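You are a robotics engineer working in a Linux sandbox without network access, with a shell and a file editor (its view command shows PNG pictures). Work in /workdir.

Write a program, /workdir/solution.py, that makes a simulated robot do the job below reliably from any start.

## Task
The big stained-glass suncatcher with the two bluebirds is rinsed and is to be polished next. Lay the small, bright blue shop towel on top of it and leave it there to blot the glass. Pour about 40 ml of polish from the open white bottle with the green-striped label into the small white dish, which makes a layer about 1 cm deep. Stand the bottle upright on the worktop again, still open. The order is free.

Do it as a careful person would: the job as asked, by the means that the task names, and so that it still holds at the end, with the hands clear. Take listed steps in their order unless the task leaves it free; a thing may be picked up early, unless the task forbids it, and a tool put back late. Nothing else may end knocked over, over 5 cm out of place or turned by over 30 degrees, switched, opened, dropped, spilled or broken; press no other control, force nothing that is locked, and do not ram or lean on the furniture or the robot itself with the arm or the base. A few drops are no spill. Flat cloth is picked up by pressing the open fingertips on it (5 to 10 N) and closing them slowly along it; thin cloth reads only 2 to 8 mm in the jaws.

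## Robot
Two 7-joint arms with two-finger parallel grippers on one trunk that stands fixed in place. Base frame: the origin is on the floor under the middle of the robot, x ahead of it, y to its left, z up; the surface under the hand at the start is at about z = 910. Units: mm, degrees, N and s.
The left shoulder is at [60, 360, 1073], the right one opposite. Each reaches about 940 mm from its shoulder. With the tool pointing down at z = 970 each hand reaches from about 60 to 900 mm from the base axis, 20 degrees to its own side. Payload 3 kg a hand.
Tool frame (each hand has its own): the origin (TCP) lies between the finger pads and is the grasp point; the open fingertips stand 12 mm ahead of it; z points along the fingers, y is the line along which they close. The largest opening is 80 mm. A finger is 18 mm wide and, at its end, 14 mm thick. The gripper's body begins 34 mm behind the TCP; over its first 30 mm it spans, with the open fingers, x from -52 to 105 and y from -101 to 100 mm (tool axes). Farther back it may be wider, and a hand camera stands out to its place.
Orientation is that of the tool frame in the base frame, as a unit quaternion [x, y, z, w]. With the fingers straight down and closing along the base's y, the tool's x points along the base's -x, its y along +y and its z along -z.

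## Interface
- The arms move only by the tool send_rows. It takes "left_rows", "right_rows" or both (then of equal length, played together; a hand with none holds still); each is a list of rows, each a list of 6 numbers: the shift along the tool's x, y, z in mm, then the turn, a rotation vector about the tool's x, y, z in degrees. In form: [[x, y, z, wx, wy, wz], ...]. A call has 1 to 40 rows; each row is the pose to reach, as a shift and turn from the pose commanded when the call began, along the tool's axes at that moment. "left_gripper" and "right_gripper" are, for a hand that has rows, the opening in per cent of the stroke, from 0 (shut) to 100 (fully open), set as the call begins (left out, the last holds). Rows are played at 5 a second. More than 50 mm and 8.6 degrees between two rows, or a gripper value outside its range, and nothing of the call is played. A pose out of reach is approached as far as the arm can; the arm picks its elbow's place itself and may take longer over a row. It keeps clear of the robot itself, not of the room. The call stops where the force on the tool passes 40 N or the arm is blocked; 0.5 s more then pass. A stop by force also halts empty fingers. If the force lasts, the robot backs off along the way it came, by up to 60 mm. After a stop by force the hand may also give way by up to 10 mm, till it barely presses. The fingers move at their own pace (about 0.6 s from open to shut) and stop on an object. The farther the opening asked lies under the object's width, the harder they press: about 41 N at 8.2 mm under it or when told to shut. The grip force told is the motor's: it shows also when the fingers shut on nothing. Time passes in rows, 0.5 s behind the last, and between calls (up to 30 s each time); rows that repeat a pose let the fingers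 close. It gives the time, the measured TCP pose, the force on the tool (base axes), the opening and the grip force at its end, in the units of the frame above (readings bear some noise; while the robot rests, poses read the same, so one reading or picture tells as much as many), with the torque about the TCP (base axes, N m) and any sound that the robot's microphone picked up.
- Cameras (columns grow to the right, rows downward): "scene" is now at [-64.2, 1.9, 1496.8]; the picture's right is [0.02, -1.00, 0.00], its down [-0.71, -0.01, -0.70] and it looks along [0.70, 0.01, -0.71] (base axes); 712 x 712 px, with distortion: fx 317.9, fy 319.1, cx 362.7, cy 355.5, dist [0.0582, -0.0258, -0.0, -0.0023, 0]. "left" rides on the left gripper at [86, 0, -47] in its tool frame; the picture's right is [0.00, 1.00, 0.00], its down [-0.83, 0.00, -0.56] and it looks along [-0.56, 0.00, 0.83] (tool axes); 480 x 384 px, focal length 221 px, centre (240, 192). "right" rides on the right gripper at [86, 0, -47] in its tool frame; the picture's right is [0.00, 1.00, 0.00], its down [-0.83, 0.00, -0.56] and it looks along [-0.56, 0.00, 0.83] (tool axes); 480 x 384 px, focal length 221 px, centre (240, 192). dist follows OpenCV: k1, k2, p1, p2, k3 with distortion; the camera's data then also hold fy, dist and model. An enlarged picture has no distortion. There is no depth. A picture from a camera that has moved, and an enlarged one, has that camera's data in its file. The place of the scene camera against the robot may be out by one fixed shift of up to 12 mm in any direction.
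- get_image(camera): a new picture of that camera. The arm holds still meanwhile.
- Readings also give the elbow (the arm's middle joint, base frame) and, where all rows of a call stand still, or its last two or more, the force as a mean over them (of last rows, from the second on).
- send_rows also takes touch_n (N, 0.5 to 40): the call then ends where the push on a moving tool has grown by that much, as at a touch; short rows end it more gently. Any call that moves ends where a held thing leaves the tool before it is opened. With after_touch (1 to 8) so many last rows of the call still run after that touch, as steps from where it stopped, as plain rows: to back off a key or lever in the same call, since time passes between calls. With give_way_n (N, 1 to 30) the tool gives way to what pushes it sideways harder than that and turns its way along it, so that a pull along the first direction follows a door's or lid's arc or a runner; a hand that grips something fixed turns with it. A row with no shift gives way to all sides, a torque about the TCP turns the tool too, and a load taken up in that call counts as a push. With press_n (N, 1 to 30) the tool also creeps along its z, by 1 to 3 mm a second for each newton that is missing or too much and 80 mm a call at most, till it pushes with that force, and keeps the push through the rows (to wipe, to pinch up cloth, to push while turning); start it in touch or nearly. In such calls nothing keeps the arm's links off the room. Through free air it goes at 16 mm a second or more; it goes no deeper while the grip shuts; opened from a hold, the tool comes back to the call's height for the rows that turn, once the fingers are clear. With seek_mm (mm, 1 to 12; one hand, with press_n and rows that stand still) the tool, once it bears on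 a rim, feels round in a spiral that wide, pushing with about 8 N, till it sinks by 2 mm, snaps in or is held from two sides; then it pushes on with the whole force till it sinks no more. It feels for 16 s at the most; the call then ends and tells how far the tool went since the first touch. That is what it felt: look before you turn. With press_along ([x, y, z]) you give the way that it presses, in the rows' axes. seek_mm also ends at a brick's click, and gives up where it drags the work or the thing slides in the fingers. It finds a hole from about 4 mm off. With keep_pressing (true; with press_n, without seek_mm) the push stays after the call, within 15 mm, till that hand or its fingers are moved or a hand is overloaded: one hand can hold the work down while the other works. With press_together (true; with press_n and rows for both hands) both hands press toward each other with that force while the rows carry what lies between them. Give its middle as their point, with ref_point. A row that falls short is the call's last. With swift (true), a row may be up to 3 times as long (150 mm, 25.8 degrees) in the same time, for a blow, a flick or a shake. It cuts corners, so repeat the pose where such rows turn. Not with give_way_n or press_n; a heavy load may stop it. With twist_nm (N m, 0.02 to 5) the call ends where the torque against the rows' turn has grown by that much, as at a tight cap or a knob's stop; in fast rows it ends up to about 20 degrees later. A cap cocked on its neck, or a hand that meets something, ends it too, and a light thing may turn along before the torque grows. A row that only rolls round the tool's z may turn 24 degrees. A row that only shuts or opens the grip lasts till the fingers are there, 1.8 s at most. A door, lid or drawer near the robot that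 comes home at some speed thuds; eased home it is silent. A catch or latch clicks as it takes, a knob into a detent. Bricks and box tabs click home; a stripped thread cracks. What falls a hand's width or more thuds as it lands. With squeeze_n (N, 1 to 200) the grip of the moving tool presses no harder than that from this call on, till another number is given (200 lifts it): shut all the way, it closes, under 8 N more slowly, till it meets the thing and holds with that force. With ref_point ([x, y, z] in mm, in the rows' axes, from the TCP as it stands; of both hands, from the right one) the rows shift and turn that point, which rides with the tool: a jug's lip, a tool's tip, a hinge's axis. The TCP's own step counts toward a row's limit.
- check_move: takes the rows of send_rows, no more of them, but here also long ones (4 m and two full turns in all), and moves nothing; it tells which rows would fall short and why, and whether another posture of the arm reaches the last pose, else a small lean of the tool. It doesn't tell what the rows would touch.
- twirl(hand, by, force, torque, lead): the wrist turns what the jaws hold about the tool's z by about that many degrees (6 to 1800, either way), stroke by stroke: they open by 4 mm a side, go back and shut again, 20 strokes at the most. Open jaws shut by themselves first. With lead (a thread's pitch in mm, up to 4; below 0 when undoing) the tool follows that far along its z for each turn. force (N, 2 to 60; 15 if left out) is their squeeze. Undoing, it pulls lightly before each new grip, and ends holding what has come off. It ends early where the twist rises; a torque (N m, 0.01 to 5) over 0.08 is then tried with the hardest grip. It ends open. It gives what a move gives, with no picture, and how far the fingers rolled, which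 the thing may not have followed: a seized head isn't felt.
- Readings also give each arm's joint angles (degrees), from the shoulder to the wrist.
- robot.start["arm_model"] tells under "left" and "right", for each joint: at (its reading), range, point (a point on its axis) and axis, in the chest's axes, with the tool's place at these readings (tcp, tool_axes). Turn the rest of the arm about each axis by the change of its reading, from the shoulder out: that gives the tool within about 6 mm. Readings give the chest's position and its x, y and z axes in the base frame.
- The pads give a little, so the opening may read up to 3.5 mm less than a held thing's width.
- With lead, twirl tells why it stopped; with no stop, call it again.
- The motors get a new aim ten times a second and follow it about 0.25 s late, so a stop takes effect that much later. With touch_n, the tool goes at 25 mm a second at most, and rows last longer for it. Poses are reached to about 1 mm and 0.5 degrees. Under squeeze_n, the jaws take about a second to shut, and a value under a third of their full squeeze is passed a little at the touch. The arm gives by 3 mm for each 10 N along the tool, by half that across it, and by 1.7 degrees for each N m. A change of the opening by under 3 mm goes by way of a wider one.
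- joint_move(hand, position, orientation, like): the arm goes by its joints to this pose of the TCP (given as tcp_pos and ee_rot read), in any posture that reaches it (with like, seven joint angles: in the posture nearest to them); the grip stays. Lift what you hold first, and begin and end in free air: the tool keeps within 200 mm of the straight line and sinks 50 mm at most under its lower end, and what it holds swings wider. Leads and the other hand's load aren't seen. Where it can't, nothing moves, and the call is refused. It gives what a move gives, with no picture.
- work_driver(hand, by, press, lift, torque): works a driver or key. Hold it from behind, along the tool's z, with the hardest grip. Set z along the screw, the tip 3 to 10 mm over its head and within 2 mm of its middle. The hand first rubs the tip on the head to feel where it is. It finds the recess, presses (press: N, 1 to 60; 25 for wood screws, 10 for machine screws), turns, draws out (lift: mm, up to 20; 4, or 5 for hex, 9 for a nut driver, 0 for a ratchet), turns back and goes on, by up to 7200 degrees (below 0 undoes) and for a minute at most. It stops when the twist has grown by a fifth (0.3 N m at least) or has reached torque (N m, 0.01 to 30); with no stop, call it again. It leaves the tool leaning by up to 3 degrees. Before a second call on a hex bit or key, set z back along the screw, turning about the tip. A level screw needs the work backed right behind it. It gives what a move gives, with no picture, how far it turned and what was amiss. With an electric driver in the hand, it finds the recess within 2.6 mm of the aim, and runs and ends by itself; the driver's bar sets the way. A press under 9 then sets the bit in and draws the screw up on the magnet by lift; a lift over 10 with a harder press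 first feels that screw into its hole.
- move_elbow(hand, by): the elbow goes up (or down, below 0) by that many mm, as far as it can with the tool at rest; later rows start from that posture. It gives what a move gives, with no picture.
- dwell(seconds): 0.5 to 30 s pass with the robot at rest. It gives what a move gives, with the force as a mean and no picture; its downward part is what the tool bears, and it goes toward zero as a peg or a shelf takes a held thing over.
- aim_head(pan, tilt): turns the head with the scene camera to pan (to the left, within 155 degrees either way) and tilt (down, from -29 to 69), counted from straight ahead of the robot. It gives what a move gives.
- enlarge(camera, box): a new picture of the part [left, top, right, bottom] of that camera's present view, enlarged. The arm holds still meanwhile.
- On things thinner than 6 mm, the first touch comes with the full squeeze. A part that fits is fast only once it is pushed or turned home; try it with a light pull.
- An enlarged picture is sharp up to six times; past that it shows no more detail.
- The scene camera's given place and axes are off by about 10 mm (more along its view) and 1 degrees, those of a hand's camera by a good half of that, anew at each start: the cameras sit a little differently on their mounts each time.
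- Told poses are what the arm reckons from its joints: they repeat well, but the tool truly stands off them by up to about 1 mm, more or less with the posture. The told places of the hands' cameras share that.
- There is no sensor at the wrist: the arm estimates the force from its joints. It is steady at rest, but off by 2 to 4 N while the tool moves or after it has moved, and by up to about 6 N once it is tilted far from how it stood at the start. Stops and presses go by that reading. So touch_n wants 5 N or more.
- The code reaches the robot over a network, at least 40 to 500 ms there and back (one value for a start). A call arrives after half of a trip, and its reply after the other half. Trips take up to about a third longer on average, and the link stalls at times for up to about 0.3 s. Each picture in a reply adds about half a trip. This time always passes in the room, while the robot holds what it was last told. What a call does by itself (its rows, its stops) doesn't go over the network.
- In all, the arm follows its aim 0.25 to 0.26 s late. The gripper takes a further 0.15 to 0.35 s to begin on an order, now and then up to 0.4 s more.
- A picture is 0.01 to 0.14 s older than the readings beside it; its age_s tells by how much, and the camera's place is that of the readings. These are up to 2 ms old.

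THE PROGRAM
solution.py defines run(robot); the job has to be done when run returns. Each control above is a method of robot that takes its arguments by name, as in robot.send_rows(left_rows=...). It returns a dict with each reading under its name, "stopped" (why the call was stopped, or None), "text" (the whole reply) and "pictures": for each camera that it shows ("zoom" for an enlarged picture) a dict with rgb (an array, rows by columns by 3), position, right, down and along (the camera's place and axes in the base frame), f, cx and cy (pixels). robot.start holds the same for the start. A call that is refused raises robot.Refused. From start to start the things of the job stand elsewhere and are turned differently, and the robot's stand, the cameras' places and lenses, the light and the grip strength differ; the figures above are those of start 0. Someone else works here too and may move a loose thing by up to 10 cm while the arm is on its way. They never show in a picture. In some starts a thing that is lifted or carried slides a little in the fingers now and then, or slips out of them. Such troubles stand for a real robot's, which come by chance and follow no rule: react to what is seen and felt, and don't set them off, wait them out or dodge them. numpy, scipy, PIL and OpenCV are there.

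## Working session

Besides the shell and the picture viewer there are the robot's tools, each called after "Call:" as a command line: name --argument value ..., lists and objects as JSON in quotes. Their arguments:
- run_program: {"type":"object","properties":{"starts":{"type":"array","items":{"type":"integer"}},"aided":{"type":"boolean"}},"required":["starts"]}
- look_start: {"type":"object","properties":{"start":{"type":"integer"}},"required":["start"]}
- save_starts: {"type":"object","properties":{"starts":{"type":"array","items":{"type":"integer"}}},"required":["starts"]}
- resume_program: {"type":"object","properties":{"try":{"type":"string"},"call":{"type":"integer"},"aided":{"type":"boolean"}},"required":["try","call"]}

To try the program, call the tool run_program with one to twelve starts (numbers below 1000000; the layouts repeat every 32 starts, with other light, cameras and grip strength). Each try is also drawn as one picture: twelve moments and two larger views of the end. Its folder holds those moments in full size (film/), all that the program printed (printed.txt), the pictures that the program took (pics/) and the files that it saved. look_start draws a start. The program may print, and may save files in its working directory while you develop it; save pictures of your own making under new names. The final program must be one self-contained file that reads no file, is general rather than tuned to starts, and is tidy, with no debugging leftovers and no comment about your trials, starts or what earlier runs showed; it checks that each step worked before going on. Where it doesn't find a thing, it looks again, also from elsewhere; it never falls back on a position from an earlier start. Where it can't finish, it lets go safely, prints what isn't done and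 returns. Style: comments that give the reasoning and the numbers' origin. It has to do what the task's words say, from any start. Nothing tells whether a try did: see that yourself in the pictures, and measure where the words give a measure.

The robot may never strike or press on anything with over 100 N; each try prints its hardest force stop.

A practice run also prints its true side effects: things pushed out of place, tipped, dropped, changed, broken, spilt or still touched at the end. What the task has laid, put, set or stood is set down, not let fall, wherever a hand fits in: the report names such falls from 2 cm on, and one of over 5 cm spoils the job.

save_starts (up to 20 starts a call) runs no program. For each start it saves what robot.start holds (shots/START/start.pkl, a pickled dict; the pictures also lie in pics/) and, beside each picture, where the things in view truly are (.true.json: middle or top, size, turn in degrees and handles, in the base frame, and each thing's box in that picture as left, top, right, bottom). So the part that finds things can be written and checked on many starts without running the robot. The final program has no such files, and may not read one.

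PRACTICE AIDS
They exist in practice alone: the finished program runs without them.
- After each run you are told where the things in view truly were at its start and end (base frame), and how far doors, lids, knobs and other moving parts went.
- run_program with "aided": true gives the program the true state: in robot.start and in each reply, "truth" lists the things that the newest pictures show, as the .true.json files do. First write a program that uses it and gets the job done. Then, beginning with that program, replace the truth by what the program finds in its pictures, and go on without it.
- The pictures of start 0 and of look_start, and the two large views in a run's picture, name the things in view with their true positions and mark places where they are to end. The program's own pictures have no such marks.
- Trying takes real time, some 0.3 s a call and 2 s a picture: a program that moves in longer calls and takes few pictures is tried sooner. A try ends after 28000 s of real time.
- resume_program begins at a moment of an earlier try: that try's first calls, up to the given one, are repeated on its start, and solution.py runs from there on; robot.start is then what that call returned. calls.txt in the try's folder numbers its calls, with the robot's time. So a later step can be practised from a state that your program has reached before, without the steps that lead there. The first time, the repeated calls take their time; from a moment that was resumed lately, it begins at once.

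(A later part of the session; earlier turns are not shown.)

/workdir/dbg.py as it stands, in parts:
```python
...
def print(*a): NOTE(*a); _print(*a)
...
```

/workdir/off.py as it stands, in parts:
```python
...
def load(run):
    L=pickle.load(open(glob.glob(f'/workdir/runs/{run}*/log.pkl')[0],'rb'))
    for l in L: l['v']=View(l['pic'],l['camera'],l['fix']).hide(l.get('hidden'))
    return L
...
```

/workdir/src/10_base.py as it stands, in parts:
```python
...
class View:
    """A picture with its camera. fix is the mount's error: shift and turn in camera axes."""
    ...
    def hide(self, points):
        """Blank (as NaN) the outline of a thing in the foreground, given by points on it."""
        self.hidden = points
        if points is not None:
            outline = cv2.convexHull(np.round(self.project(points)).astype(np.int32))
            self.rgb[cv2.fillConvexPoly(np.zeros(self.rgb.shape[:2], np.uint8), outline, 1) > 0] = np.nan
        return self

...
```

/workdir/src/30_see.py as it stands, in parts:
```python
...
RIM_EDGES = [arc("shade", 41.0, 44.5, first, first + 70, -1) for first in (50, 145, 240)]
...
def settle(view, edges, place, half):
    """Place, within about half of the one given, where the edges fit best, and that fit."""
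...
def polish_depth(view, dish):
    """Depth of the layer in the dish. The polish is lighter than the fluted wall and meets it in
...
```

```bash
cd /workdir && cat src/40_plan.py src/60_job.py
```

```text
# ---------------------------------------------------------------- planning the pour

GRIP_H = 83.0        # above the foot: on the straight body, with the camera clear of the mouth
GRIP_PITCH = 15.0    # steeper, the bottle's shoulder would meet the gripper's body
CARRY_H = 24.0       # under the foot while carrying: low, yet over the 16 mm cap
STAND_OFF = 92.0     # from the dish's middle to the upright bottle: both radii and 20 mm
# Stations (back, up) of the hand on its way to the bottle; at the first it clears the bottle
# even when it swings.
STATIONS = ((90, 240), (90, 130), (90, 10), (45, 0), (0, 0))
LOOK_TILT = 30.0     # at this tilt the camera sees over the mouth into the dish
MOST_TILT = 92.0     # a little past level; the bottle's belly then keeps only about 40 ml


class Hold:
    """How the bottle sits in the hand, in tool axes. The pads leave it three ways to slide: its
    ring goes up and forward, and it leans forward about the ring."""

    def __init__(self, up=0.0, forward=0.0, lean=0.0):
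        front, _, axis = tool_axes(0, GRIP_PITCH)
        ring = (1 + forward) * front + (RING_H - GRIP_H + up) * axis
        self.up = up
        self.pitch = GRIP_PITCH - lean               # of the tool, when the bottle is upright
        self.front, _, self.axis = tool_axes(0, self.pitch)
        self.foot = ring - RING_H * self.axis
        self.lip = self.foot + BOTTLE_H * self.axis + NECK_R * self.front

    def is_firm(self):
        """Whether the 18 mm pads still lie on the straight body, near its middle line; beside it
        the bottle goes on creeping."""
        height, ahead = -self.foot @ self.axis, self.foot @ self.front
        return height < BODY_H - 9 and abs(ahead - 1) < 3.5 and abs(self.pitch - GRIP_PITCH) < 3

    def outline(self):
        """Points round the upper part of the bottle, 1 mm outside it."""
        round_it = circle(1, 24) @ [self.front, [0, 1, 0], self.axis]
        return np.concatenate([self.foot + (radius + 1) * round_it + height * self.axis for radius, height in
                               ((NECK_R, BOTTLE_H), (RING_R, RING_H), (BOTTLE_R, BODY_H), (BOTTLE_R, 0))])

    def upright(self, foot, azimuth):
        """Tool pose that holds the bottle upright with its foot there."""
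        axes = tool_axes(azimuth, self.pitch)
        return foot - axes @ self.foot, axes

    def tilted(self, dish, azimuth, tilt):
        """Tool pose that holds the bottle tilted toward the dish. The lip first draws back to let
        the camera see, then comes in to 7 mm short of the middle, as a slow stream falls nearly
        straight. It sinks as far as the foot's edge allows, and at most to where the bottle's
        belly is 12 mm over the rim."""
        axes, a = tool_axes(azimuth, self.pitch + tilt), np.radians(tilt)
        height = max(CARRY_H + BOTTLE_H * np.cos(a) + (BOTTLE_R - NECK_R) * np.sin(a), DISH_H + 32)
        short = np.interp(tilt, [0, LOOK_TILT, 60], [STAND_OFF - NECK_R, 100, 7])
        return at_height(dish, TOP + height) - short * heading(azimuth) - axes @ self.lip, axes

    def carried(self, bottle, dish, grasp, pour, share):
        """Tool pose at a share of the way from the bottle's place to beside the dish: straight up
        to the circle of STAND_OFF round the dish, then along it."""
        away = (bottle - dish) * [1, 1, 0]
        round_by = wrap(pour + 180 - azimuth_of(away))
        free = np.degrees(np.arccos(min(STAND_OFF / np.linalg.norm(away), 1)))
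        first = np.clip(round_by, -free, free)
        join = STAND_OFF * heading(azimuth_of(away) + first)
        line = np.linalg.norm(join - away, axis=-1) + 1e-6
        gone = share * (line + STAND_OFF * np.radians(np.abs(round_by - first)))
        along = np.sign(round_by) * np.degrees(np.maximum(gone - line, 0) / STAND_OFF)
        place = (STAND_OFF * heading(azimuth_of(away) + first + along)
                 + (away - join) * np.maximum(1 - gone / line, 0)[..., None])
        return self.upright(at_height(dish + place, TOP + CARRY_H), grasp + share * (pour - grasp))

    def station(self, bottle, azimuth, back, up):
        return self.upright(at_height(bottle, TOP + up) - back * heading(azimuth), azimuth)

    def whole_way(self, bottle, dish, grasp, pour):
        """Tool poses from the first station to the steepest tilt that a pour may need."""
        stations = ((90, 240), (90, 185), (90, 130), (90, 70), (90, 10), (45, 0), (0, 0))
        return ([self.station(bottle, grasp, *s) for s in stations]
                + [self.carried(bottle, dish, grasp, pour, s) for s in np.linspace(0, 1, 13)]
                + [self.tilted(dish, pour, t) for t in (*range(10, 90, 10), MOST_TILT)])


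def parked(arm):
    """Pose and posture out of the way: high, to the side, and short of the tap."""
    return arm.posture(np.array([380.0, arm.side * 620.0, 1330.0]), 180, 90)


def room_gap(balls, radii):
    """Gap to the worktop, to the row of things along the back wall (they begin 780 mm out) and
    to the tap's side of the sink (from 560 mm out, over 340 mm to the right)."""
    x, y, z = np.moveaxis(balls, -1, 0)
    return (np.minimum.reduce([np.maximum(z - TOP, 220 - x), 780 - x, np.maximum(560 - x, y + 340)]) - radii).min(1)


def plan_pours(arms, hand, bottle, dish):
    """Ways (score, hand, grasp azimuth, pour azimuth, first posture) to do the pour with this
    hand, best first. Each is followed backward from the pour, where the tool points down and a
    posture is easy to guess. The score is the smallest margin on the way, 1 being ample."""
    arm, other = arms[hand], arms[HANDS[hand == "left"]]
    pour, swing, swivel = (g.ravel() for g in np.meshgrid(
        np.arange(-180, 180, 15.0), np.arange(-90, 91, 18.0), np.arange(-60, 61, 20.0)))
    grasp = pour + swing
    way = Hold().whole_way(bottle, dish, grasp, pour)[::-1]
    q, reached = arm.follow(arm.seed(dish, pour, swivel), *way[0], 25)
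    other_balls, radii = other.balls(parked(other)[2]), Arm.RADII
    dish_ball = at_height(dish, TOP + 10)[None, None]
    score = np.where(reached, 1.2, -9.0)
    for place, axes in way:
        live = np.flatnonzero(score > -0.5)
        if not len(live):
            return []
        new, reached = arm.follow(q[live], place[live], axes[live])
        balls = arm.balls(new)
        score[live] = np.minimum.reduce([
            score[live], np.where(reached, 9, -9), arm.joint_room(new) / 25,
            2 - np.abs(new - q[live]).max(1) / 20,                       # no whip near a singular posture
            (balls[:, 5:7, 2].mean(1) - arm.shoulder[2]) / 120,          # elbow up
            room_gap(balls[:, 5:12], radii[5:12]) / 50,
            gap_between(balls[:, 7:], radii[7:], balls[:, :5], radii[:5]) / 70,
            gap_between(balls[:, 5:], radii[5:], other_balls, radii) / 70,
            0.6 + gap_between(balls[:, 8:14], radii[8:14], dish_ball, np.array([DISH_R])) / 30])
        q[live] = new
    # Among equals: little turning, and the bottle not carried out over the worktop's front edge.
    nearest = np.min([(place + axes @ Hold().foot)[:, 0] for place, axes in way[10:23]], 0)
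    score -= np.abs(swing) / 600 + np.maximum(min(bottle[0], dish[0], 330) - nearest, 0) / 300
    return [(score[k], hand, grasp[k], pour[k], q[k]) for k in np.argsort(-score)[:40] if score[k] > -0.5]



# ---------------------------------------------------------------- the job

class Bench:
    """What both tasks share: parking, camera checks and looking round."""

    def __init__(self, robot):
        self.rig = Rig(robot)
        self.checked = set()         # cameras whose mount has been measured
        self.home = set(HANDS)       # hands in the start's kind of posture, from which rows lead anywhere

    def go_home(self, hand):
        """High, back from the wall and in the start's kind of posture."""
        rig, arm = self.rig, self.rig.arms[hand]
        if hand in self.home:
            place, axes = rig.pose(hand)
            rig.move(hand, (np.array([min(place[0], 430), place[1], max(place[2], 1260)]), axes))
        else:
            rig.swing(hand, *arm.posture(np.array([400.0, arm.side * 170.0, 1280.0]), 180, 90))
            self.home.add(hand)

    def park(self, *hands):
        for hand in hands:
            place, axes, _ = parked(self.rig.arms[hand])
            if np.linalg.norm(self.rig.pose(hand)[0] - place) > 10:
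                self.go_home(hand)
                self.rig.move(hand, (place, axes), grip=100)

    def aim(self, hand, target, azimuth, pitch, height):
        """Point the hand's camera at the target from that height over the worktop."""
        axes = tool_axes(azimuth, pitch)
        along = axes @ CAMERA_ALONG
        self.rig.move(hand, (target + along * (TOP + height - target[2]) / along[2] - axes @ CAMERA_AT, axes))
        return self.rig.look(hand)

    def take_up(self, hand):
        """Make this the working hand: the other one parked, this one's camera measured, and with
        the first the scene camera. A mount may be out by 10 mm, more than the grips allow."""
        rig, side = self.rig, self.rig.arms[hand].side
        self.park(HANDS[hand == "left"])
        if hand not in self.checked:
            self.park(hand)
            middle = np.array([450.0, 190.0 + side * 110, TOP])
            scene = rig.close_up(rig.look("scene"), level_grid(middle, 240, 240, TOP))
            # Turns show the mount's shift across the view, heights the shift along it, steps its roll.
            shots = ((0, -40, 0, 60, 400), (0, 60, 70, 72, 300), (0, -60, -70, 72, 300), (90, 0, 0, 88, 265))
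            views = [self.aim(hand, middle + [dx, side * dy, 0], 180 + side * turned, pitch, height)
                     for dx, dy, turned, pitch, height in shots]
            rig.fix[hand], scene_fix = fit_mounts(views, scene, middle)
            NOTE("fix", hand, rig.fix[hand], scene_fix)
            if "scene" not in self.checked:
                rig.fix["scene"] = scene_fix
            self.checked.update((hand, "scene"))
        self.go_home(hand)

    def search(self, name, finder, spots):
        """Ask the finder in the scene camera's view, then in the hands' views of the spots."""
        if "scene" not in self.checked:
            self.take_up("right")
        self.park(*HANDS)
        found = finder(self.rig.look("scene"))
        for x, y in spots:
            if found is None:
                hand = HANDS[y < 100]
                self.take_up(hand)
                found = finder(self.aim(hand, np.array([x, y, TOP]), 180, 60 if x < 600 else 95, 380))
        if found is None:
            raise Trouble(f"the {name} was not found")
        return found
```

```bash
cd /workdir && cat src/70_towel.py src/90_run.py dbg.py
```

```text
class Blotting:
    """Pinch the towel near its front edge and drape it over the suncatcher, with the right hand,
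    which is on the sink's side."""

    NAME = "laying the towel on the suncatcher"
    HAND = "right"
    GLASS = TOP + 15.0               # the suncatcher's top
    READY = np.array([500.0, -170.0, 1230.0])

    def __init__(self, bench):
        self.bench, self.rig = bench, bench.rig
        self.heart = self.towel = None
        self.axes = None             # of the tool, while the hand is out at this task

    def go(self, place, **how):
        return self.rig.move(self.HAND, (place, self.axes), **how)

    def is_done(self):
        """Look for both things; does the towel lie open, with the heart well inside its edges?"""
        bench, middle = self.bench, np.array([700.0, -100.0, TOP])
        spots = ((700, -200), (800, 50), (500, -100))
        self.towel = bench.search("towel", lambda view: find_towel(view, middle, 400, self.GLASS), spots)
        if self.heart is None:
            self.heart = bench.search("suncatcher", lambda view: find_heart(view, middle, 400, self.GLASS), spots)
        else:
            bench.park(*HANDS)
            self.sight_heart(self.rig.look("scene"))
        NOTE("done?", self.towel.middle, self.towel.area, self.heart)
        return self.towel.area > 9000 and np.linalg.norm(self.towel.middle - self.heart) < 45

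    def reach_out(self):
        """Leaning forward keeps the wrist off the back wall and adds reach. Where less will do, the
        wrist stays bent, and so free to turn, over the nearer suncatcher."""
        arm = self.rig.arms[self.HAND]
        pitch = np.interp(np.linalg.norm((self.pinch_point() - arm.shoulder)[:2]), [800, 890, 940], [72, 60, 45])
        self.bench.take_up(self.HAND)
        self.bench.home.discard(self.HAND)
        self.rig.swing(self.HAND, *arm.posture(self.READY, 0, pitch))
        self.axes = tool_axes(0, pitch)

    def sight_heart(self, view):
        """Take the heart's place from this view, unless the towel hides it."""
        heart = find_heart(view, self.heart, 230, self.GLASS, birds=1)
        NOTE("heart", heart)
        if heart is not None:
            self.heart = heart

    def sight_towel(self):
        self.towel = find_towel(KEEP(self, "towel", self.rig.look(self.HAND)), self.towel.middle, 300, TOP + 12)
        if self.towel is None:
            raise Trouble("the towel is not where it was")
        NOTE("towel", self.towel.middle, self.towel.area)

    def pinch_point(self):
        """20 mm inside the front edge and 20 mm right of the middle, away from the cup beside it;
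        but not on the suncatcher's right half, which hangs over the sink and might tip."""
        points, y = self.towel.points, self.towel.middle[1] - 20
        y = max(y, min(self.heart[1] + 30, np.percentile(points[:, 1], 85)))
        return np.array([np.percentile(points[np.abs(points[:, 1] - y) < 15, 0], 1) + 20, y, TOP])

    def pick_up(self):
        """Pinch a fold and lift it. Returns the pinch's offset from the towel's middle."""
        rig = self.rig
        self.go(at_height(self.towel.middle, TOP + 200) - [100, 0, 0])
        self.sight_towel()
        for _ in range(3):
            pinch = self.pinch_point()
            # An opening of 44 mm gathers a ridge that is stiff enough to hold the cloth out level.
            self.go(pinch + [-20, 0, 120], grip=55)
            self.sight_towel()
            if np.linalg.norm(self.pinch_point() - pinch) < 15:
                break
        pinch = self.pinch_point()
        self.go(pinch + 55 * UP, mm=20)
        # The force reading drifts as the arm moves, so a touch above the cloth is tried again.
        for _ in range(3):
            if not self.go(pinch + 6 * UP, mm=5, touch=6) or rig.pose(self.HAND)[0][2] < TOP + 40:
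                break
        NOTE("touch", rig.pose(self.HAND)[0])
        rig.grip(self.HAND, 0)
        place = rig.pose(self.HAND)[0]
        for by, mm in (([-5, 0, 40], 8), ([-30, 0, 100], 12), ([-60, 0, 150], 15)):
            self.go(place + by, mm=mm)
        self.check_pinch()
        return (pinch - self.towel.middle) * [1, 1, 0]

    def check_pinch(self):
        NOTE("pinch", self.rig.opening(self.HAND))
        if self.rig.opening(self.HAND) < 0.8:        # the fold reads about 2 mm
            raise Trouble("the towel is not in the fingers")

    def lay(self, offset):
        """The fold leaves a flap hanging on each side. Sweeping to the right as the long left one
        lands, then back for the short one, spreads both. The cloth ends 10 mm short of the pinch."""
        rig = self.rig
        # From 150 mm to the left the camera sees the heart past the hanging cloth.
        self.go(at_height(self.heart + offset, self.GLASS) + [10, 150, 150], mm=15)
        self.sight_heart(KEEP(self, "heart", rig.look(self.HAND)))
        end = at_height(self.heart + offset, self.GLASS) + [10, 0, 0]
        self.go(end + [0, 55, 150], mm=15)
        self.check_pinch()
        for y, z in ((55, 110), (50, 85), (15, 65), (-15, 50)):
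            self.go(end + [0, y, z], mm=8)
        self.go(end + 22 * UP, mm=5, touch=6)
        rig.grip(self.HAND, 45)
        self.go(end + [-25, 0, 70], mm=8)

    def withdraw(self):
        """Open, draw back and up, and return to the start's posture."""
        if self.axes is not None:
            place = self.rig.pose(self.HAND)[0]
            self.go(np.array([place[0] - 30, place[1], max(place[2], TOP + 200)]), grip=100)
            self.go(self.READY)
            self.axes = None
            self.bench.go_home(self.HAND)

    def attempt(self):
        self.reach_out()
        self.lay(self.pick_up())


def persist(task, tries=5):
    """Work at a task until a fresh look shows it done, letting go and drawing back after each try."""
    for left in range(tries, -1, -1):
        try:
            try:
                if task.is_done():
                    return True
                if left:
                    task.attempt()
            finally:
                task.withdraw()
        except Trouble as why:
            print(f"While {task.NAME}: {why}.")
    return False


def run(robot):
    bench = Bench(robot)
    towel, polish = Blotting(bench), Pouring(bench)
    persist(towel)
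    # The towel is looked at again at the end, since it has to stay where it is.
    for task in (polish, towel):
        print("Done:" if persist(task) else "NOT DONE:", task.NAME)
    print(f"The dish holds about {polish.poured:.0f} ml.")
    try:
        bench.park(*HANDS)
    except Trouble as why:
        print(f"While parking: {why}.")


import pickle
_LOG=[]
def truth(rig,name):
    return next((t for t in rig.read.get('truth',[]) if t['name']==name),None)
def KEEP(task,tag,view,**k):
    rig=task.rig
    _LOG.append(dict(tag=tag,pic=view.picture,camera=view.camera,fix=rig.fix[view.camera].copy(),hidden=view.hidden,dish=getattr(task,'dish',None),read={a:b for a,b in rig.read.items() if a not in('pictures','text','arm_model')},**k))
    return view
def TRUE(task):
    t=truth(task.rig,'polish bottle')
    if not t: return ''
    pl,ax=task.rig.pose(task.hand); f,_,a=tool_axes(0,GRIP_PITCH); c=ax.T@(np.array(t['centre'])-pl)
    return 'true mid up/fwd %.1f %.1f tilt %s vs %.1f'%(c@a+GRIP_H-74,c@f-1,t.get('tilt'),np.degrees(np.arccos(np.clip((ax@a)[2],-1,1))))
np.set_printoptions(precision=1,suppress=True,linewidth=170)
_F=[]
def NOTE(*a): _F.append(' '.join(str(x) for x in a))
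_print=print
def print(*a): NOTE(*a); _print(*a)
_run=run
def run(robot):
    try: _run(robot)
    finally:
        pickle.dump(_LOG,open('log.pkl','wb')); open('notes.txt','w').write('\n'.join(_F)+'\n')
        _print(*[l[:28].replace('GAUGE ','') for l in _F if l.startswith(('GAUGE','plan'))],sep=' | ')
```

```bash
cd /workdir && cat src/80_pour.py
```

```text
class Pouring:
    """Take the bottle from the side, pour in portions, measuring each, and stand it down again."""

    NAME = "pouring the polish and standing the bottle up again"
    WANTED = 40.0
    ML_PER_MM = 4.0                  # the job says that 40 ml are about 1 cm deep
    FIRST_TILT = 82.0                # gives under 40 ml unless the bottle is over 60 % full
    ML_PER_DEGREE = 7.0              # near level: a surface of 112 by 48 mm turns about the neck

    def __init__(self, bench):
        self.bench, self.rig = bench, bench.rig
        self.bottle = self.dish = None
        self.hand = self.grasp = self.pour = None    # the way chosen: a hand and two azimuths
        self.hold = None                             # None while the fingers are open
        self.zero = self.slide = None                # neck_slide at the grip, and at the last change
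        self.zero_fit = None
        self.station = None                          # how many STATIONS the hand has gone down
        self.share = self.tilt = 0.0                 # how far the bottle is along its way
        self.rest = 0.0                              # the share at which it is to stand again
        self.next_tilt = self.FIRST_TILT
        self.poured = 0.0

    # ---- looking

    def look(self):
        """The hand camera's view without the held bottle."""
        place, axes = self.rig.pose(self.hand)
        return self.rig.look(self.hand).hide(place + self.hold.outline() @ axes.T if self.hold else None)

    def sight(self, view, edges, size, middle, half):
        """Foot of the bottle or the dish near middle, confirmed in a close-up; None if not there.
        Chance edges fit by up to 0.2, a thing in shadow or glare by 0.45 and a plain one by 0.6."""
        # Beyond 750 mm stand the other bottles and bowls, and no arm could pour there.
        places = [place for place, score in standing_places(view, edges, middle, half) if score > 0.15 and place[0] < 750]
        best, best_fit = None, 0.33
        for place in places[:1] + [middle] + places[1:]:
            if best_fit < 0.5 and view.shows(place + size[1] / 2 * UP):
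                near = self.rig.close_up(view, outline(place, size[0] + 20, size[1] + 15))
                place, fit = settle(near, edges, place, 10)
                NOTE("sight", view.camera, size, place, round(fit, 2))
                KEEP(self, "sight", near, size=size, place=place, fit=fit)
                if fit > best_fit:
                    best, best_fit = place, fit
        return best

    def sight_bottle(self, view, middle, half):
        return self.sight(view, BOTTLE_EDGES, (BOTTLE_R, BOTTLE_H), middle, half)

    def sight_dish(self, view, middle, half):
        return self.sight(view, DISH_EDGES, (DISH_R, DISH_H), middle, half)

    def has_enough(self):
        return self.poured > self.WANTED - 4

    def is_done(self):
        """Look for both things, which also shows that the bottle stands upright."""
        middle, spots = np.array([450.0, 300.0, TOP]), ((400, 300), (400, 620), (420, 0))
        self.bottle = self.bench.search("standing bottle", lambda view: self.sight_bottle(view, middle, 550), spots)
        self.dish = self.bench.search("dish", lambda view: self.sight_dish(view, middle, 550), spots)
        return self.has_enough()

    # ---- taking the bottle

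    def choose_way(self):
        """Bring a hand to the first station of a way that the robot itself finds free."""
        rig, bench = self.rig, self.bench
        plans = [plan for hand in HANDS for plan in plan_pours(rig.arms, hand, self.bottle, self.dish)]
        tried = []
        for score, hand, grasp, pour, posture in sorted(plans, key=lambda plan: -plan[0]):
            if any(hand == h and pour == p and np.abs(posture - q).max() < 25 for h, p, q in tried):
                continue
            tried.append((hand, pour, posture))
            NOTE("plan", round(score, 2), hand, grasp, pour, posture)
            bench.take_up(hand)
            self.hand, self.grasp, self.pour = hand, grasp, pour
            way = Hold().whole_way(self.bottle, self.dish, grasp, pour)
            bench.home.discard(hand)
            try:
                rig.swing(hand, *way[0], posture)
                if rig.reachable(hand, way[1:]):
                    return
            except Trouble as why:
                print("Trying another way:", why)
            if len(tried) == 8:
                break
        raise Trouble("no arm has a free way to pour")

    def go_to_station(self, number):
        back, up = STATIONS[number]
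        self.station = number
        self.rig.move(self.hand, Hold().station(self.bottle, self.grasp, back, up), mm=15 if up < 50 else 35, grip=100)

    def approach(self):
        """Close in on the bottle station by station, finding it anew from each."""
        planned = self.bottle
        for number in range(len(STATIONS) - 1):
            self.go_to_station(number)
            seen = self.sight_bottle(self.look(), self.bottle, 130)
            if seen is None or np.linalg.norm(seen - planned) > 30:
                raise Trouble("the bottle is not where it was")
            self.bottle = seen
        self.go_to_station(len(STATIONS) - 1)

    def take(self, foot):
        """With the open fingers round the bottle: centre them, grip and lift. The picture of it
        gripped but still standing is the zero for slides; that cancels the camera's last error."""
        rig, hand = self.rig, self.hand
        foot, fit = settle(self.look(), MOUTH_EDGES, foot, 10)
        NOTE("last look", foot, fit)
        if fit < 0.4:
            raise Trouble("the bottle is not between the fingers")
        rig.move(hand, Hold().upright(foot, self.azimuth()), mm=5)
        rig.grip(hand, 0)
        self.zero, self.zero_fit = self.measure_slide()
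        if self.zero_fit < 0.5:
            raise Trouble("the bottle is not seen in the grip")
        self.hold, self.slide = Hold(), self.zero
        rig.move(hand, self.pose_at(self.share, 0), mm=6)

    def measure_slide(self):
        if self.rig.opening(self.hand) < 20:         # narrower even than the neck
            self.hold = None
            raise Trouble("the bottle is not in the fingers")
        slide, fit = neck_slide(KEEP(self, "hold", self.rig.look(self.hand)), *self.rig.pose(self.hand))
        NOTE("slide", slide, round(fit, 2), self.rig.opening(self.hand), TRUE(self))
        return slide, fit

    def holds_firmly(self):
        """Bring the hold up to date, and tell whether it is good to go on with. A bottle that
        leans back hides its ring, which lowers the fit and leaves the lean unsure."""
        slide, fit = self.measure_slide()
        # Readings scatter by 0.5 mm and 0.5 degrees, which would unsettle the portions.
        if fit > 0.45 and np.abs(slide - self.slide).max() > 1.5:
            self.slide, self.hold = slide, Hold(*(slide - self.zero))
        return fit > 0.8 * self.zero_fit and self.hold.is_firm()

    def stand(self, within=2.0):
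        """Lower the upright bottle where it is, and open if it is felt to land within so many mm
        of the worktop. Returns the foot's place; None if the bottle is still held."""
        rig, hand, azimuth = self.rig, self.hand, self.azimuth()
        place, axes = rig.pose(hand)
        foot = place + axes @ self.hold.foot
        rig.move(hand, self.hold.upright(foot, azimuth), deg=2)
        lowest = self.hold.upright(at_height(foot, TOP - 6 + min(self.hold.up, 0)), azimuth)
        # The force reading drifts as the arm moves, so an early touch may be none: go on twice.
        for retries in (2, 1, 0):
            if not rig.move(hand, lowest, mm=2.5, touch=7):
                break
            place, axes = rig.pose(hand)
            gap = (place + axes @ self.hold.foot)[2] - TOP
            NOTE("down", round(gap, 1), rig.read[hand + "_wrist_force"], TRUE(self))
            if gap < (2.0 if retries else within):
                rig.grip(hand, 100)
                self.hold = None
                return at_height(foot, TOP)
        rig.move(hand, self.pose_at(self.share, 0), mm=6)
        return None

    def secure(self):
        """If the upright bottle has slid too far, stand it down and grip it anew."""
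        for _ in range(4):
            if self.holds_firmly():
                return
            print("The bottle slid in the fingers; gripping it anew.")
            foot = self.stand()
            if foot is None:
                return
            self.rig.move(self.hand, Hold().upright(foot, self.azimuth()), mm=6)
            self.take(foot)

    # ---- carrying and pouring

    def azimuth(self):
        return self.grasp + self.share * (self.pour - self.grasp)

    def pose_at(self, share, tilt):
        if tilt > 0:
            return self.hold.tilted(self.dish, self.pour, tilt)
        return self.hold.carried(self.bottle, self.dish, self.grasp, self.pour, np.array(share))

    def carry_to(self, goal):
        """In legs of about 70 mm, so that a bottle that has slipped is not dragged far."""
        places = [self.pose_at(share, 0)[0] for share in np.linspace(self.share, goal, 9)]
        legs = int(np.linalg.norm(np.diff(places, axis=0), axis=1).sum() / 70) + 1
        for share in np.linspace(self.share, goal, legs + 1)[1:]:
            self.secure()
            if goal == 1:
                self.watch_dish()
            shares, self.share = np.linspace(self.share, share, 4)[1:], share
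            self.rig.move(self.hand, *[self.pose_at(s, 0) for s in shares], mm=12, deg=4)

    def tilt_to(self, tilt, step=3.0):
        tilts = np.linspace(self.tilt, tilt, int(abs(tilt - self.tilt) / step) + 2)[1:]
        self.tilt = tilt
        self.rig.move(self.hand, *[self.pose_at(1, t) for t in tilts], mm=15)

    def watch_dish(self):
        """The arm or the bottle may hide the dish on the way; it is found for sure before a pour."""
        seen = self.sight_dish(self.rig.look("scene"), self.dish, 130)
        if seen is None:
            seen = self.sight_dish(self.look(), self.dish, 130)
        if seen is not None:
            self.follow_dish(seen)

    def follow_dish(self, seen):
        moved, self.dish = np.linalg.norm(seen - self.dish), seen
        if moved > 30:
            self.rest = self.share                   # the way back may now lead through the dish
            raise Trouble("the dish is not where it was")

    def dish_is_below(self):
        """A last look before the flow. Half of the rim is in the picture and fits by about 0.3."""
        view = KEEP(self, "below", self.look())
        score = edge_scores(view, colour_maps(view), BELOW_EDGES, self.dish[None], UP, 2.0)[0]
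        NOTE("below", round(score, 2))
        return score > 0.13

    def gauge(self):
        """Draw back, find the dish exactly, and read how many ml it holds."""
        self.tilt_to(LOOK_TILT)
        self.rig.call("dwell", seconds=2.0)          # for the ripples to die
        if not self.holds_firmly():
            self.tilt_to(0)
            self.secure()
            self.tilt_to(LOOK_TILT)
        view = KEEP(self, "gauge", self.look())
        seen = self.sight_dish(view, self.dish, 130)
        if seen is None:
            raise Trouble("the dish is not in sight")
        near = KEEP(self, "near", self.rig.close_up(view, outline(seen, DISH_R + 8, DISH_H)))
        rim, fit = settle(near, RIM_EDGES, seen, 4)
        self.follow_dish(rim if fit > 0.25 else seen)
        self.poured = max(polish_depth(near, self.dish), 0) * self.ML_PER_MM
        NOTE("GAUGE", round(self.poured, 1))

    def ring_pixels(self):
        """Which pixels of the hand camera show the green on the held bottle."""
        view = KEEP(self, "ring", self.look())
        return np.isnan(view.rgb[..., 0]) & (colour_maps(View(view.picture, self.hand))["green"] > 0.5)

    def let_flow(self):
        """Tilt slowly, or the polish would slop out, and give the flow 8 s to end. A bottle that
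        turns in the fingers might give far too much, so this breaks off (False) if the ring moves;
        1 mm is a third of its width in the picture."""
        ring, end = self.ring_pixels(), np.inf
        while self.rig.read["t"] < end:
            if self.tilt < self.next_tilt:
                self.tilt_to(min(self.tilt + 4, self.next_tilt), step=0.7)
                end = self.rig.read["t"] + 8 if self.tilt == self.next_tilt else np.inf
            else:
                self.rig.call("dwell", seconds=0.6)
            before, ring = ring, self.ring_pixels()
            NOTE("ring", round((ring & before).sum() / before.sum(), 2))
            if (ring & before).sum() < 0.6 * before.sum():
                return False
        return True

    def dose(self):
        """At a given tilt the flow ends by itself once the level inside has sunk to the neck, so
        a portion is set by its tilt. Each is 30 ml at most, as the first few ml do not show."""
        self.gauge()
        for _ in range(12):
            if self.has_enough():
                return
            self.check_supply()
            self.tilt_to(self.FIRST_TILT - 10)
            if not self.dish_is_below():
                self.gauge()
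            before, hold = self.poured, self.hold
            self.tilt_to(max(self.next_tilt - 12, self.FIRST_TILT - 10))
            steady = self.let_flow()
            NOTE("GAUGE at", round(self.next_tilt, 1), steady)
            self.gauge()
            if steady and self.hold is hold and not self.has_enough():      # else that tilt is due again
                least = 0.8 if self.poured < before + 1 else 0.1
                self.next_tilt += np.clip((self.WANTED - self.poured) / self.ML_PER_DEGREE, least, 4.5)

    def check_supply(self):
        if self.next_tilt > MOST_TILT:
            raise Trouble(f"the bottle gives no more; the dish holds about {self.poured:.0f} ml")

    # ---- putting it back

    def put_back(self):
        """Stand the bottle where it stood; if the worktop is not felt there, further along its
        way; and at last wherever it lands, which is better than holding on."""
        if self.tilt > 0:
            self.tilt_to(0)
        for share, within in ((self.rest, 2.0), (0.5, 2.0), (0.0, np.inf)):
            if share != self.share:
                self.carry_to(share)
            self.holds_firmly()
            if self.stand(within) is not None:
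                return
        raise Trouble("no place was found to stand the bottle")

    def withdraw(self):
        """Put the bottle down, draw the open fingers off it level, and rise as they came."""
        rig, hand = self.rig, self.hand
        if self.hold:
            self.put_back()
        if self.station is not None:
            rig.grip(hand, 100)
            place, axes = rig.pose(hand)
            back, up = STATIONS[0]
            if self.tilt == 0:
                place = place - (back - STATIONS[self.station][0]) * heading(self.azimuth())
            self.station = None
            rig.move(hand, (place, axes), mm=15)
            rig.move(hand, (at_height(place, TOP + GRIP_H + up), axes))

    def attempt(self):
        self.check_supply()
        self.share = self.tilt = self.rest = 0.0
        self.choose_way()
        self.approach()
        self.take(self.bottle)
        self.carry_to(1.0)
        self.secure()
        self.dose()
```

```bash
cd /workdir && cat t27.py off.py; for s in 51 53 56 60 61 77; do echo == $s; grep -E "GAUGE|ring|below|slid" runs/024_start$s/notes.txt | grep -v "^slide" | tr '\n' ';' | cut -c1-1500; echo; done
```

```text
from off import *
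import off,sys
off.NOTE=lambda *a:None
def strip(v,d):
    h=np.arange(30,0,-0.1); wall=DISH_INNER_R*heading(azimuth_of(d-v.place)+np.arange(-100,100.1,0.45))
    im=cv2.cvtColor(np.nan_to_num(v.sample(v.rgb,d+wall+h[:,None,None]*UP)).astype(np.uint8),cv2.COLOR_RGB2BGR)
    for z in (8.2,8.2+polish_depth(v,d)): im[int((30-z)*10),::10]=(0,0,255)
    return im
ims=[]
for run in sys.argv[1:]:
    run,_,k=run.partition(':')
    e=[e for e in load(run) if e['tag']=='near'][int(k or -1)]; ims.append(strip(e['v'],settle(e['v'],RIM_EDGES,e['dish'],6)[0]))
while len(ims)%3: ims.append(ims[0]*0)
cv2.imwrite('v/holds.png',np.vstack([np.hstack(ims[k:k+3]) for k in range(0,len(ims),3)]))
import glob,pickle,cv2,numpy as np
exec(''.join(open(f).read() for f in sorted(glob.glob('/workdir/src/*.py'))))
np.set_printoptions(precision=2,suppress=True,linewidth=170)
def NOTE(*a): print(*a)
def load(run):
    L=pickle.load(open(glob.glob(f'/workdir/runs/{run}*/log.pkl')[0],'rb'))
    for l in L: l['v']=View(l['pic'],l['camera'],l['fix']).hide(l.get('hidden'))
    return L
def bgr(v): return cv2.cvtColor(v.picture['rgb'],cv2.COLOR_RGB2BGR).copy()
def draw(im,v,pts,col=(0,0,255),s=1):
    for u in v.project(pts).reshape(-1,2): cv2.circle(im,tuple(int(x) for x in np.round(((u+.5)*s-.5)*16)),12,col,-1,cv2.LINE_AA,4)
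    return im
def KEEP(t,tag,v,**k): return v
== 51
GAUGE 0.0;below 0.26;ring 0.99;ring 1.0;ring 0.98;ring 0.99;ring 0.99;ring 0.99;ring 1.0;GAUGE at 82.0 True;The bottle slid in the fingers; gripping it anew.;GAUGE 0.0;below 0.28;ring 1.0;ring 0.99;ring 0.97;ring 0.99;ring 0.99;ring 0.99;ring 0.99;GAUGE at 82.0 True;GAUGE 0.0;below 0.26;ring 1.0;ring 0.99;ring 0.97;ring 0.99;ring 1.0;ring 1.0;ring 1.0;GAUGE at 86.5 True;GAUGE 16.8;below 0.26;ring 0.99;ring 0.97;ring 0.97;ring 0.99;ring 1.0;ring 1.0;ring 1.0;GAUGE at 89.8 True;GAUGE 40.0;Done: pouring the polish and standing the bottle up again;

== 53
GAUGE 0.0;below 0.46;ring 0.99;ring 1.0;ring 0.99;ring 1.0;ring 0.99;ring 1.0;ring 1.0;ring 1.0;ring 1.0;GAUGE at 82.0 True;GAUGE 0.0;below 0.47;ring 0.99;ring 0.99;ring 0.99;ring 0.99;ring 0.99;ring 1.0;ring 1.0;ring 1.0;ring 1.0;GAUGE at 86.5 True;GAUGE 14.8;below 0.46;ring 1.0;ring 1.0;ring 0.99;ring 0.99;ring 0.99;ring 1.0;ring 1.0;ring 1.0;ring 0.99;GAUGE at 90.1 True;GAUGE 36.4;Done: pouring the polish and standing the bottle up again;

== 56
GAUGE 0.0;below 0.29;ring 1.0;ring 1.0;ring 1.0;ring 0.98;ring 0.99;ring 0.99;ring 0.98;ring 0.99;GAUGE at 82.0 True;GAUGE 0.0;below 0.23;ring 1.0;ring 1.0;ring 0.91;ring 0.97;ring 0.98;ring 0.98;ring 0.98;ring 0.98;GAUGE at 86.5 True;GAUGE 13.2;below 0.26;ring 1.0;ring 0.9;ring 0.91;ring 0.99;ring 0.99;ring 0.99;ring 0.99;ring 0.99;ring 0.99;GAUGE at 90.3 True;GAUGE 46.8;Done: pouring the polish and standing the bottle up again;

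== 60
GAUGE 0.0;below 0.38;ring 1.0;ring 0.99;ring 1.0;ring 1.0;ring 1.0;ring 1.0;ring 0.99;ring 0.99;GAUGE at 82.0 True;GAUGE 0.0;below 0.33;ring 0.99;ring 1.0;ring 0.99;ring 0.99;ring 1.0;ring 1.0;ring 0.99;ring 1.0;GAUGE at 82.0 True;GAUGE 0.0;below 0.37;ring 0.99;ring 0.99;ring 0.99;ring 0.99;ring 1.0;ring 1.0;ring 0.99;ring 0.99;GAUGE at 86.5 True;GAUGE 10.4;below 0.39;ring 0.99;ring 1.0;ring 0.97;ring 0.99;ring 0.99;ring 0.99;ring 0.99;ring 0.99;GAUGE at 90.7 True;GAUGE 35.6;below 0.34;ring 0.99;ring 0.99;ring 0.97;ring 1.0;ring 1.0;ring 0.99;ring 1.0;ring 1.0;GAUGE at 91.4 True;GAUGE 41.2;Done: pouring the polish and standing the bottle up again;

== 61
GAUGE 0.0;below 0.17;ring 0.99;ring 1.0;ring 1.0;ring 1.0;ring 1.0;ring 1.0;ring 1.0;ring 1.0;GAUGE at 82.0 True;GAUGE 0.0;below 0.19;ring 1.0;ring 1.0;ring 1.0;ring 0.99;ring 1.0;ring 1.0;ring 1.0;ring 1.0;GAUGE at 86.5 True;GAUGE 17.2;below 0.16;ring 1.0;ring 1.0;ring 0.99;ring 1.0;ring 1.0;ring 1.0;ring 1.0;ring 1.0;GAUGE at 89.8 True;GAUGE 43.6;The bottle slid in the fingers; gripping it anew.;The bottle slid in the fingers; gripping it anew.;Done: pouring the polish and standing the bottle up again;

== 77
GAUGE 0.0;below 0.33;ring 0.99;ring 0.99;ring 0.99;ring 1.0;ring 1.0;ring 1.0;ring 1.0;ring 1.0;ring 1.0;GAUGE at 82.0 True;GAUGE 0.0;below 0.35;ring 0.99;ring 0.99;ring 1.0;ring 0.99;ring 0.97;ring 0.98;ring 0.98;ring 0.98;ring 0.98;GAUGE at 82.0 True;The bottle slid in the fingers; gripping it anew.;GAUGE 0.0;below 0.34;ring 0.99;ring 0.99;ring 0.99;ring 1.0;ring 1.0;ring 1.0;ring 1.0;ring 1.0;ring 1.0;GAUGE at 82.0 True;GAUGE 0.0;below 0.34;ring 0.99;ring 0.99;ring 0.99;ring 1.0;ring 0.99;ring 1.0;ring 1.0;ring 1.0;GAUGE at 86.5 True;GAUGE 16.4;below 0.33;ring 0.98;ring 0.99;ring 0.97;ring 0.99;ring 1.0;ring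 0.99;ring 0.99;ring 0.99;ring 0.99;GAUGE at 89.9 True;GAUGE 40.4;Done: pouring the polish and standing the bottle up again;
```

```bash
cd /workdir && sed -i 's/for z in (8.2,8.2+polish_depth(v,d))/for z in (DISH_FLOOR,DISH_FLOOR+polish_depth(v,d))/' t27.py && python t27.py 024_start56:2 024_start56:3 024_start53:2 024_start53:3 024_start61:2 024_start61:3 024_start60:3 024_start60:4 024_start60:5 024_start51:3 024_start51:4 024_start77:-1
```

```text
(no output)
```

View /workdir/v/holds.png

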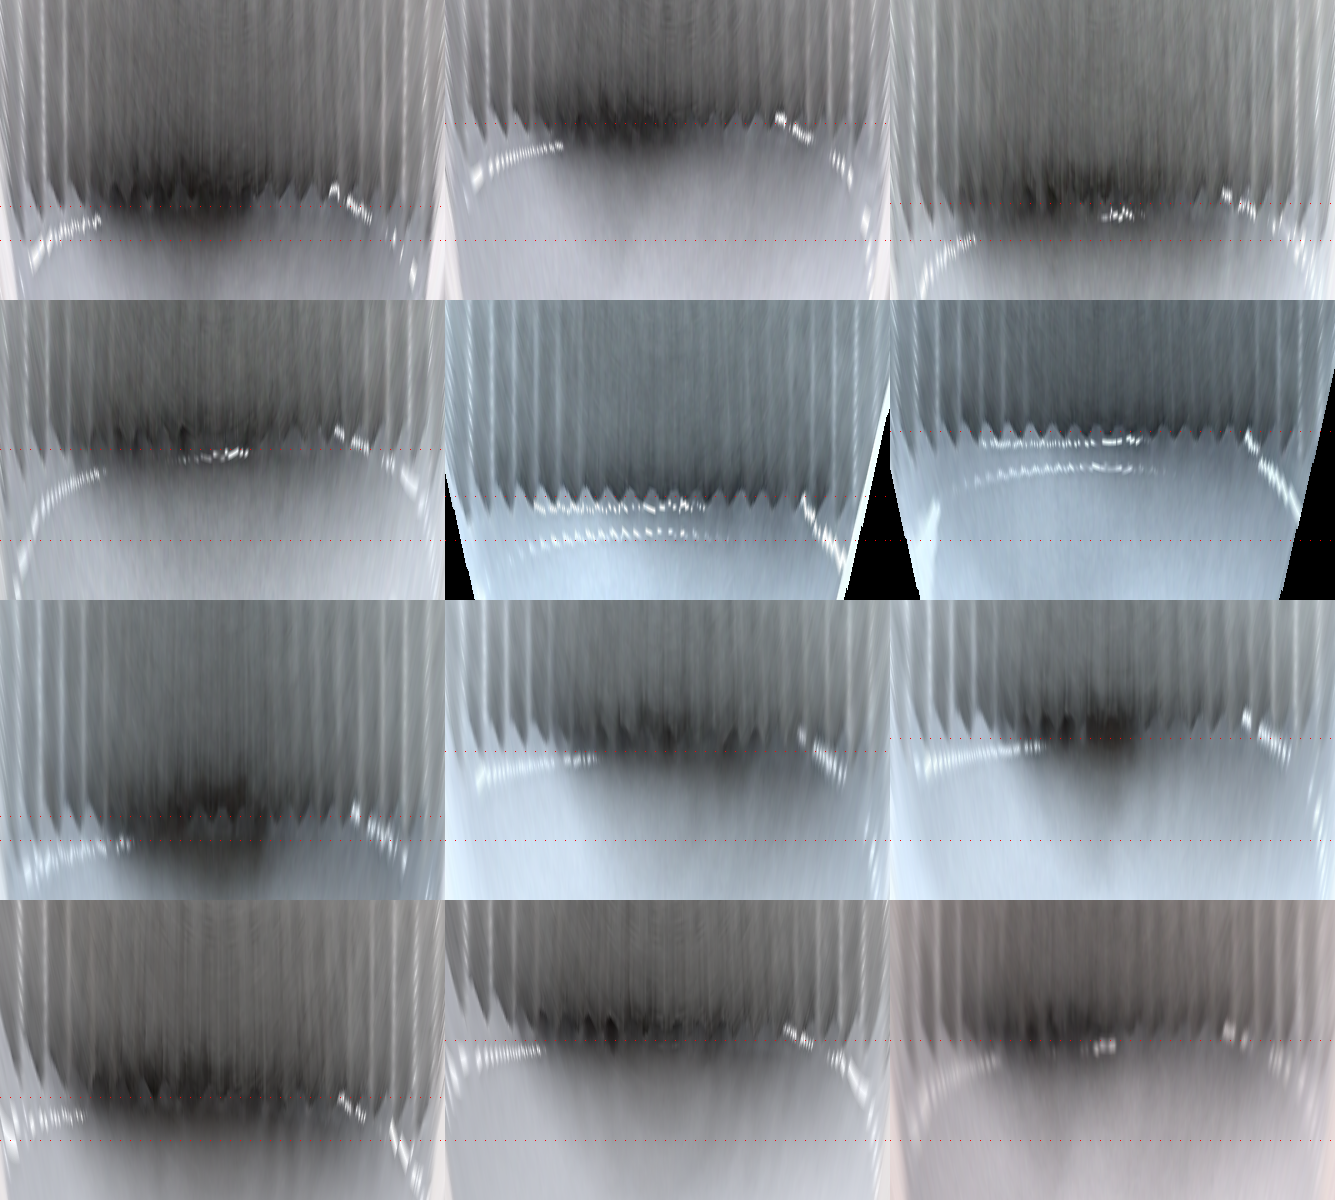

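```bash
cd /workdir && cat t31.py; echo ------; cat t34.py; ls -la v/near.pkl
```

```text
from off import *
D=pickle.load(open('v/near.pkl','rb'))
for e in D: e['v']=View(e['pic'],e['camera'],e['fix']).hide(e['hidden'])
def strip(e,R,h,ang):
    v,d=e['v'],e['dish']; wall=R*heading(azimuth_of(d-v.place)+ang)
    return v.sample(colour_maps(v)['light'],d+wall+h[:,None,None]*UP)
if __name__=='__main__':
  h=np.arange(4,32,.1); ang=np.arange(-60,60.1,.5); w=np.hanning(len(ang))
  for e in D[3::7]:
    S=strip(e,37.5,h,ang); S=S-gaussian_filter1d(S,10,axis=1)
    Ns=np.arange(30,60,.5); A=np.abs((S*w)@np.exp(1j*np.radians(ang)[:,None]*Ns))/w.sum()*2
    i,j=np.unravel_index(np.nanargmax(A),A.shape); print(e['run'],e['k'],'old %.1f'%e['old'],'N',Ns[j],'depth %.1f'%(h[i]-8.2),'amp %.2f'%A[i,j],'wall %.2f'%A[min(i+40,len(h)-1),j], e['v'].place-e['dish'])
------
from t31 import *
import off
off.NOTE=lambda *a:None
print(' '.join('%s:%.1f/%.1f'%(e['run'][-2:],e['old'],polish_depth(e['v'],e['dish'])) for e in D))
-rw-r--r-- 1 agent agent 38911657 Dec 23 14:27 v/near.pkl
```

```bash
cd /workdir && cat > t35.py <<'EOF'
from off import *
import off,os
off.NOTE=lambda *a:None
out=[]
for p in sorted(glob.glob('runs/*/log.pkl')):
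    run=p.split('/')[1]
    try: L=pickle.load(open(p,'rb'))
    except Exception as e: print(run,e); continue
    k=0
    for l in L:
        if l['tag']=='near':
            v=View(l['pic'],l['camera'],l['fix']).hide(l.get('hidden'))
            d,fit=settle(v,RIM_EDGES,l['dish'],6)
            out.append(dict(run=run,k=k,pic=l['pic'],camera=l['camera'],fix=l['fix'],hidden=l.get('hidden'),dish=d,fit=fit,old=polish_depth(v,d)))
            k+=1
pickle.dump(out,open('v/near2.pkl','wb')); print(len(out))
print(' '.join('%s:%d:%.1f'%(e['run'][1:3]+'_'+e['run'][9:],e['k'],e['old']) for e in out))
EOF
python t35.py
```

```text
118
17_9:0:0.3 17_9:1:-3.8 17_9:2:5.2 17_9:3:8.5 17_9:4:10.3 18_30:0:0.8 18_30:1:0.5 18_30:2:0.5 18_30:3:8.8 18_30:4:10.1 18_4:0:0.3 18_4:1:0.2 18_4:2:0.1 18_4:3:7.6 18_4:4:10.2 18_6:0:-0.0 18_6:1:0.3 18_6:2:0.2 18_6:3:8.4 18_6:4:8.5 18_6:5:8.6 18_6:6:8.5 18_6:7:8.4 18_6:8:8.5 18_6:9:8.6 18_6:10:8.3 18_6:11:8.4 18_6:12:8.4 18_6:13:8.5 21_33:0:-0.6 21_33:1:-0.2 21_33:2:5.8 21_33:3:9.7 21_35:0:0.6 21_35:1:0.6 21_35:2:5.5 21_35:3:8.8 21_35:4:9.6 21_39:0:-0.1 21_39:1:-0.2 21_39:2:5.6 21_39:3:5.4 21_39:4:5.3 21_39:5:7.1 21_39:6:7.6 21_39:7:9.7 22_40:0:-0.2 22_40:1:-0.1 22_40:2:5.1 22_40:3:9.4 22_40:4:9.4 22_42:0:-0.4 22_42:1:-0.4 22_42:2:-0.3 22_42:3:5.7 22_42:4:5.7 22_42:5:9.1 22_44:0:0.2 22_44:1:-0.0 22_44:2:5.0 22_44:3:9.4 22_46:0:0.1 22_46:1:-0.1 22_46:2:4.7 22_46:3:9.2 22_48:0:0.1 22_48:1:0.1 22_48:2:5.2 22_48:3:10.2 23_27:0:-3.4 23_27:1:-3.5 23_27:2:4.7 23_27:3:9.3 23_27:4:9.3 23_27:5:9.3 23_27:6:9.4 23_31:0:-2.4 23_31:1:-2.6 23_31:2:3.1 23_31:3:3.4 23_31:4:4.8 23_31:5:8.9 23_31:6:9.9 23_31:7:10.0 23_31:8:11.7 23_45:0:-2.9 23_45:1:-3.2 23_45:2:4.5 23_45:3:12.2 24_51:0:-3.1 24_51:1:-3.4 24_51:2:-2.9 24_51:3:4.3 24_51:4:10.0 24_53:0:-3.4 24_53:1:-3.1 24_53:2:3.7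 24_53:3:9.1 24_56:0:-2.7 24_56:1:-2.3 24_56:2:3.4 24_56:3:11.7 24_60:0:-3.5 24_60:1:-3.0 24_60:2:-3.0 24_60:3:2.4 24_60:4:8.9 24_60:5:10.2 24_61:0:-0.8 24_61:1:-0.8 24_61:2:4.4 24_61:3:10.9 24_77:0:-2.9 24_77:1:-2.6 24_77:2:-3.0 24_77:3:-3.5 24_77:4:4.0 24_77:5:10.0
```

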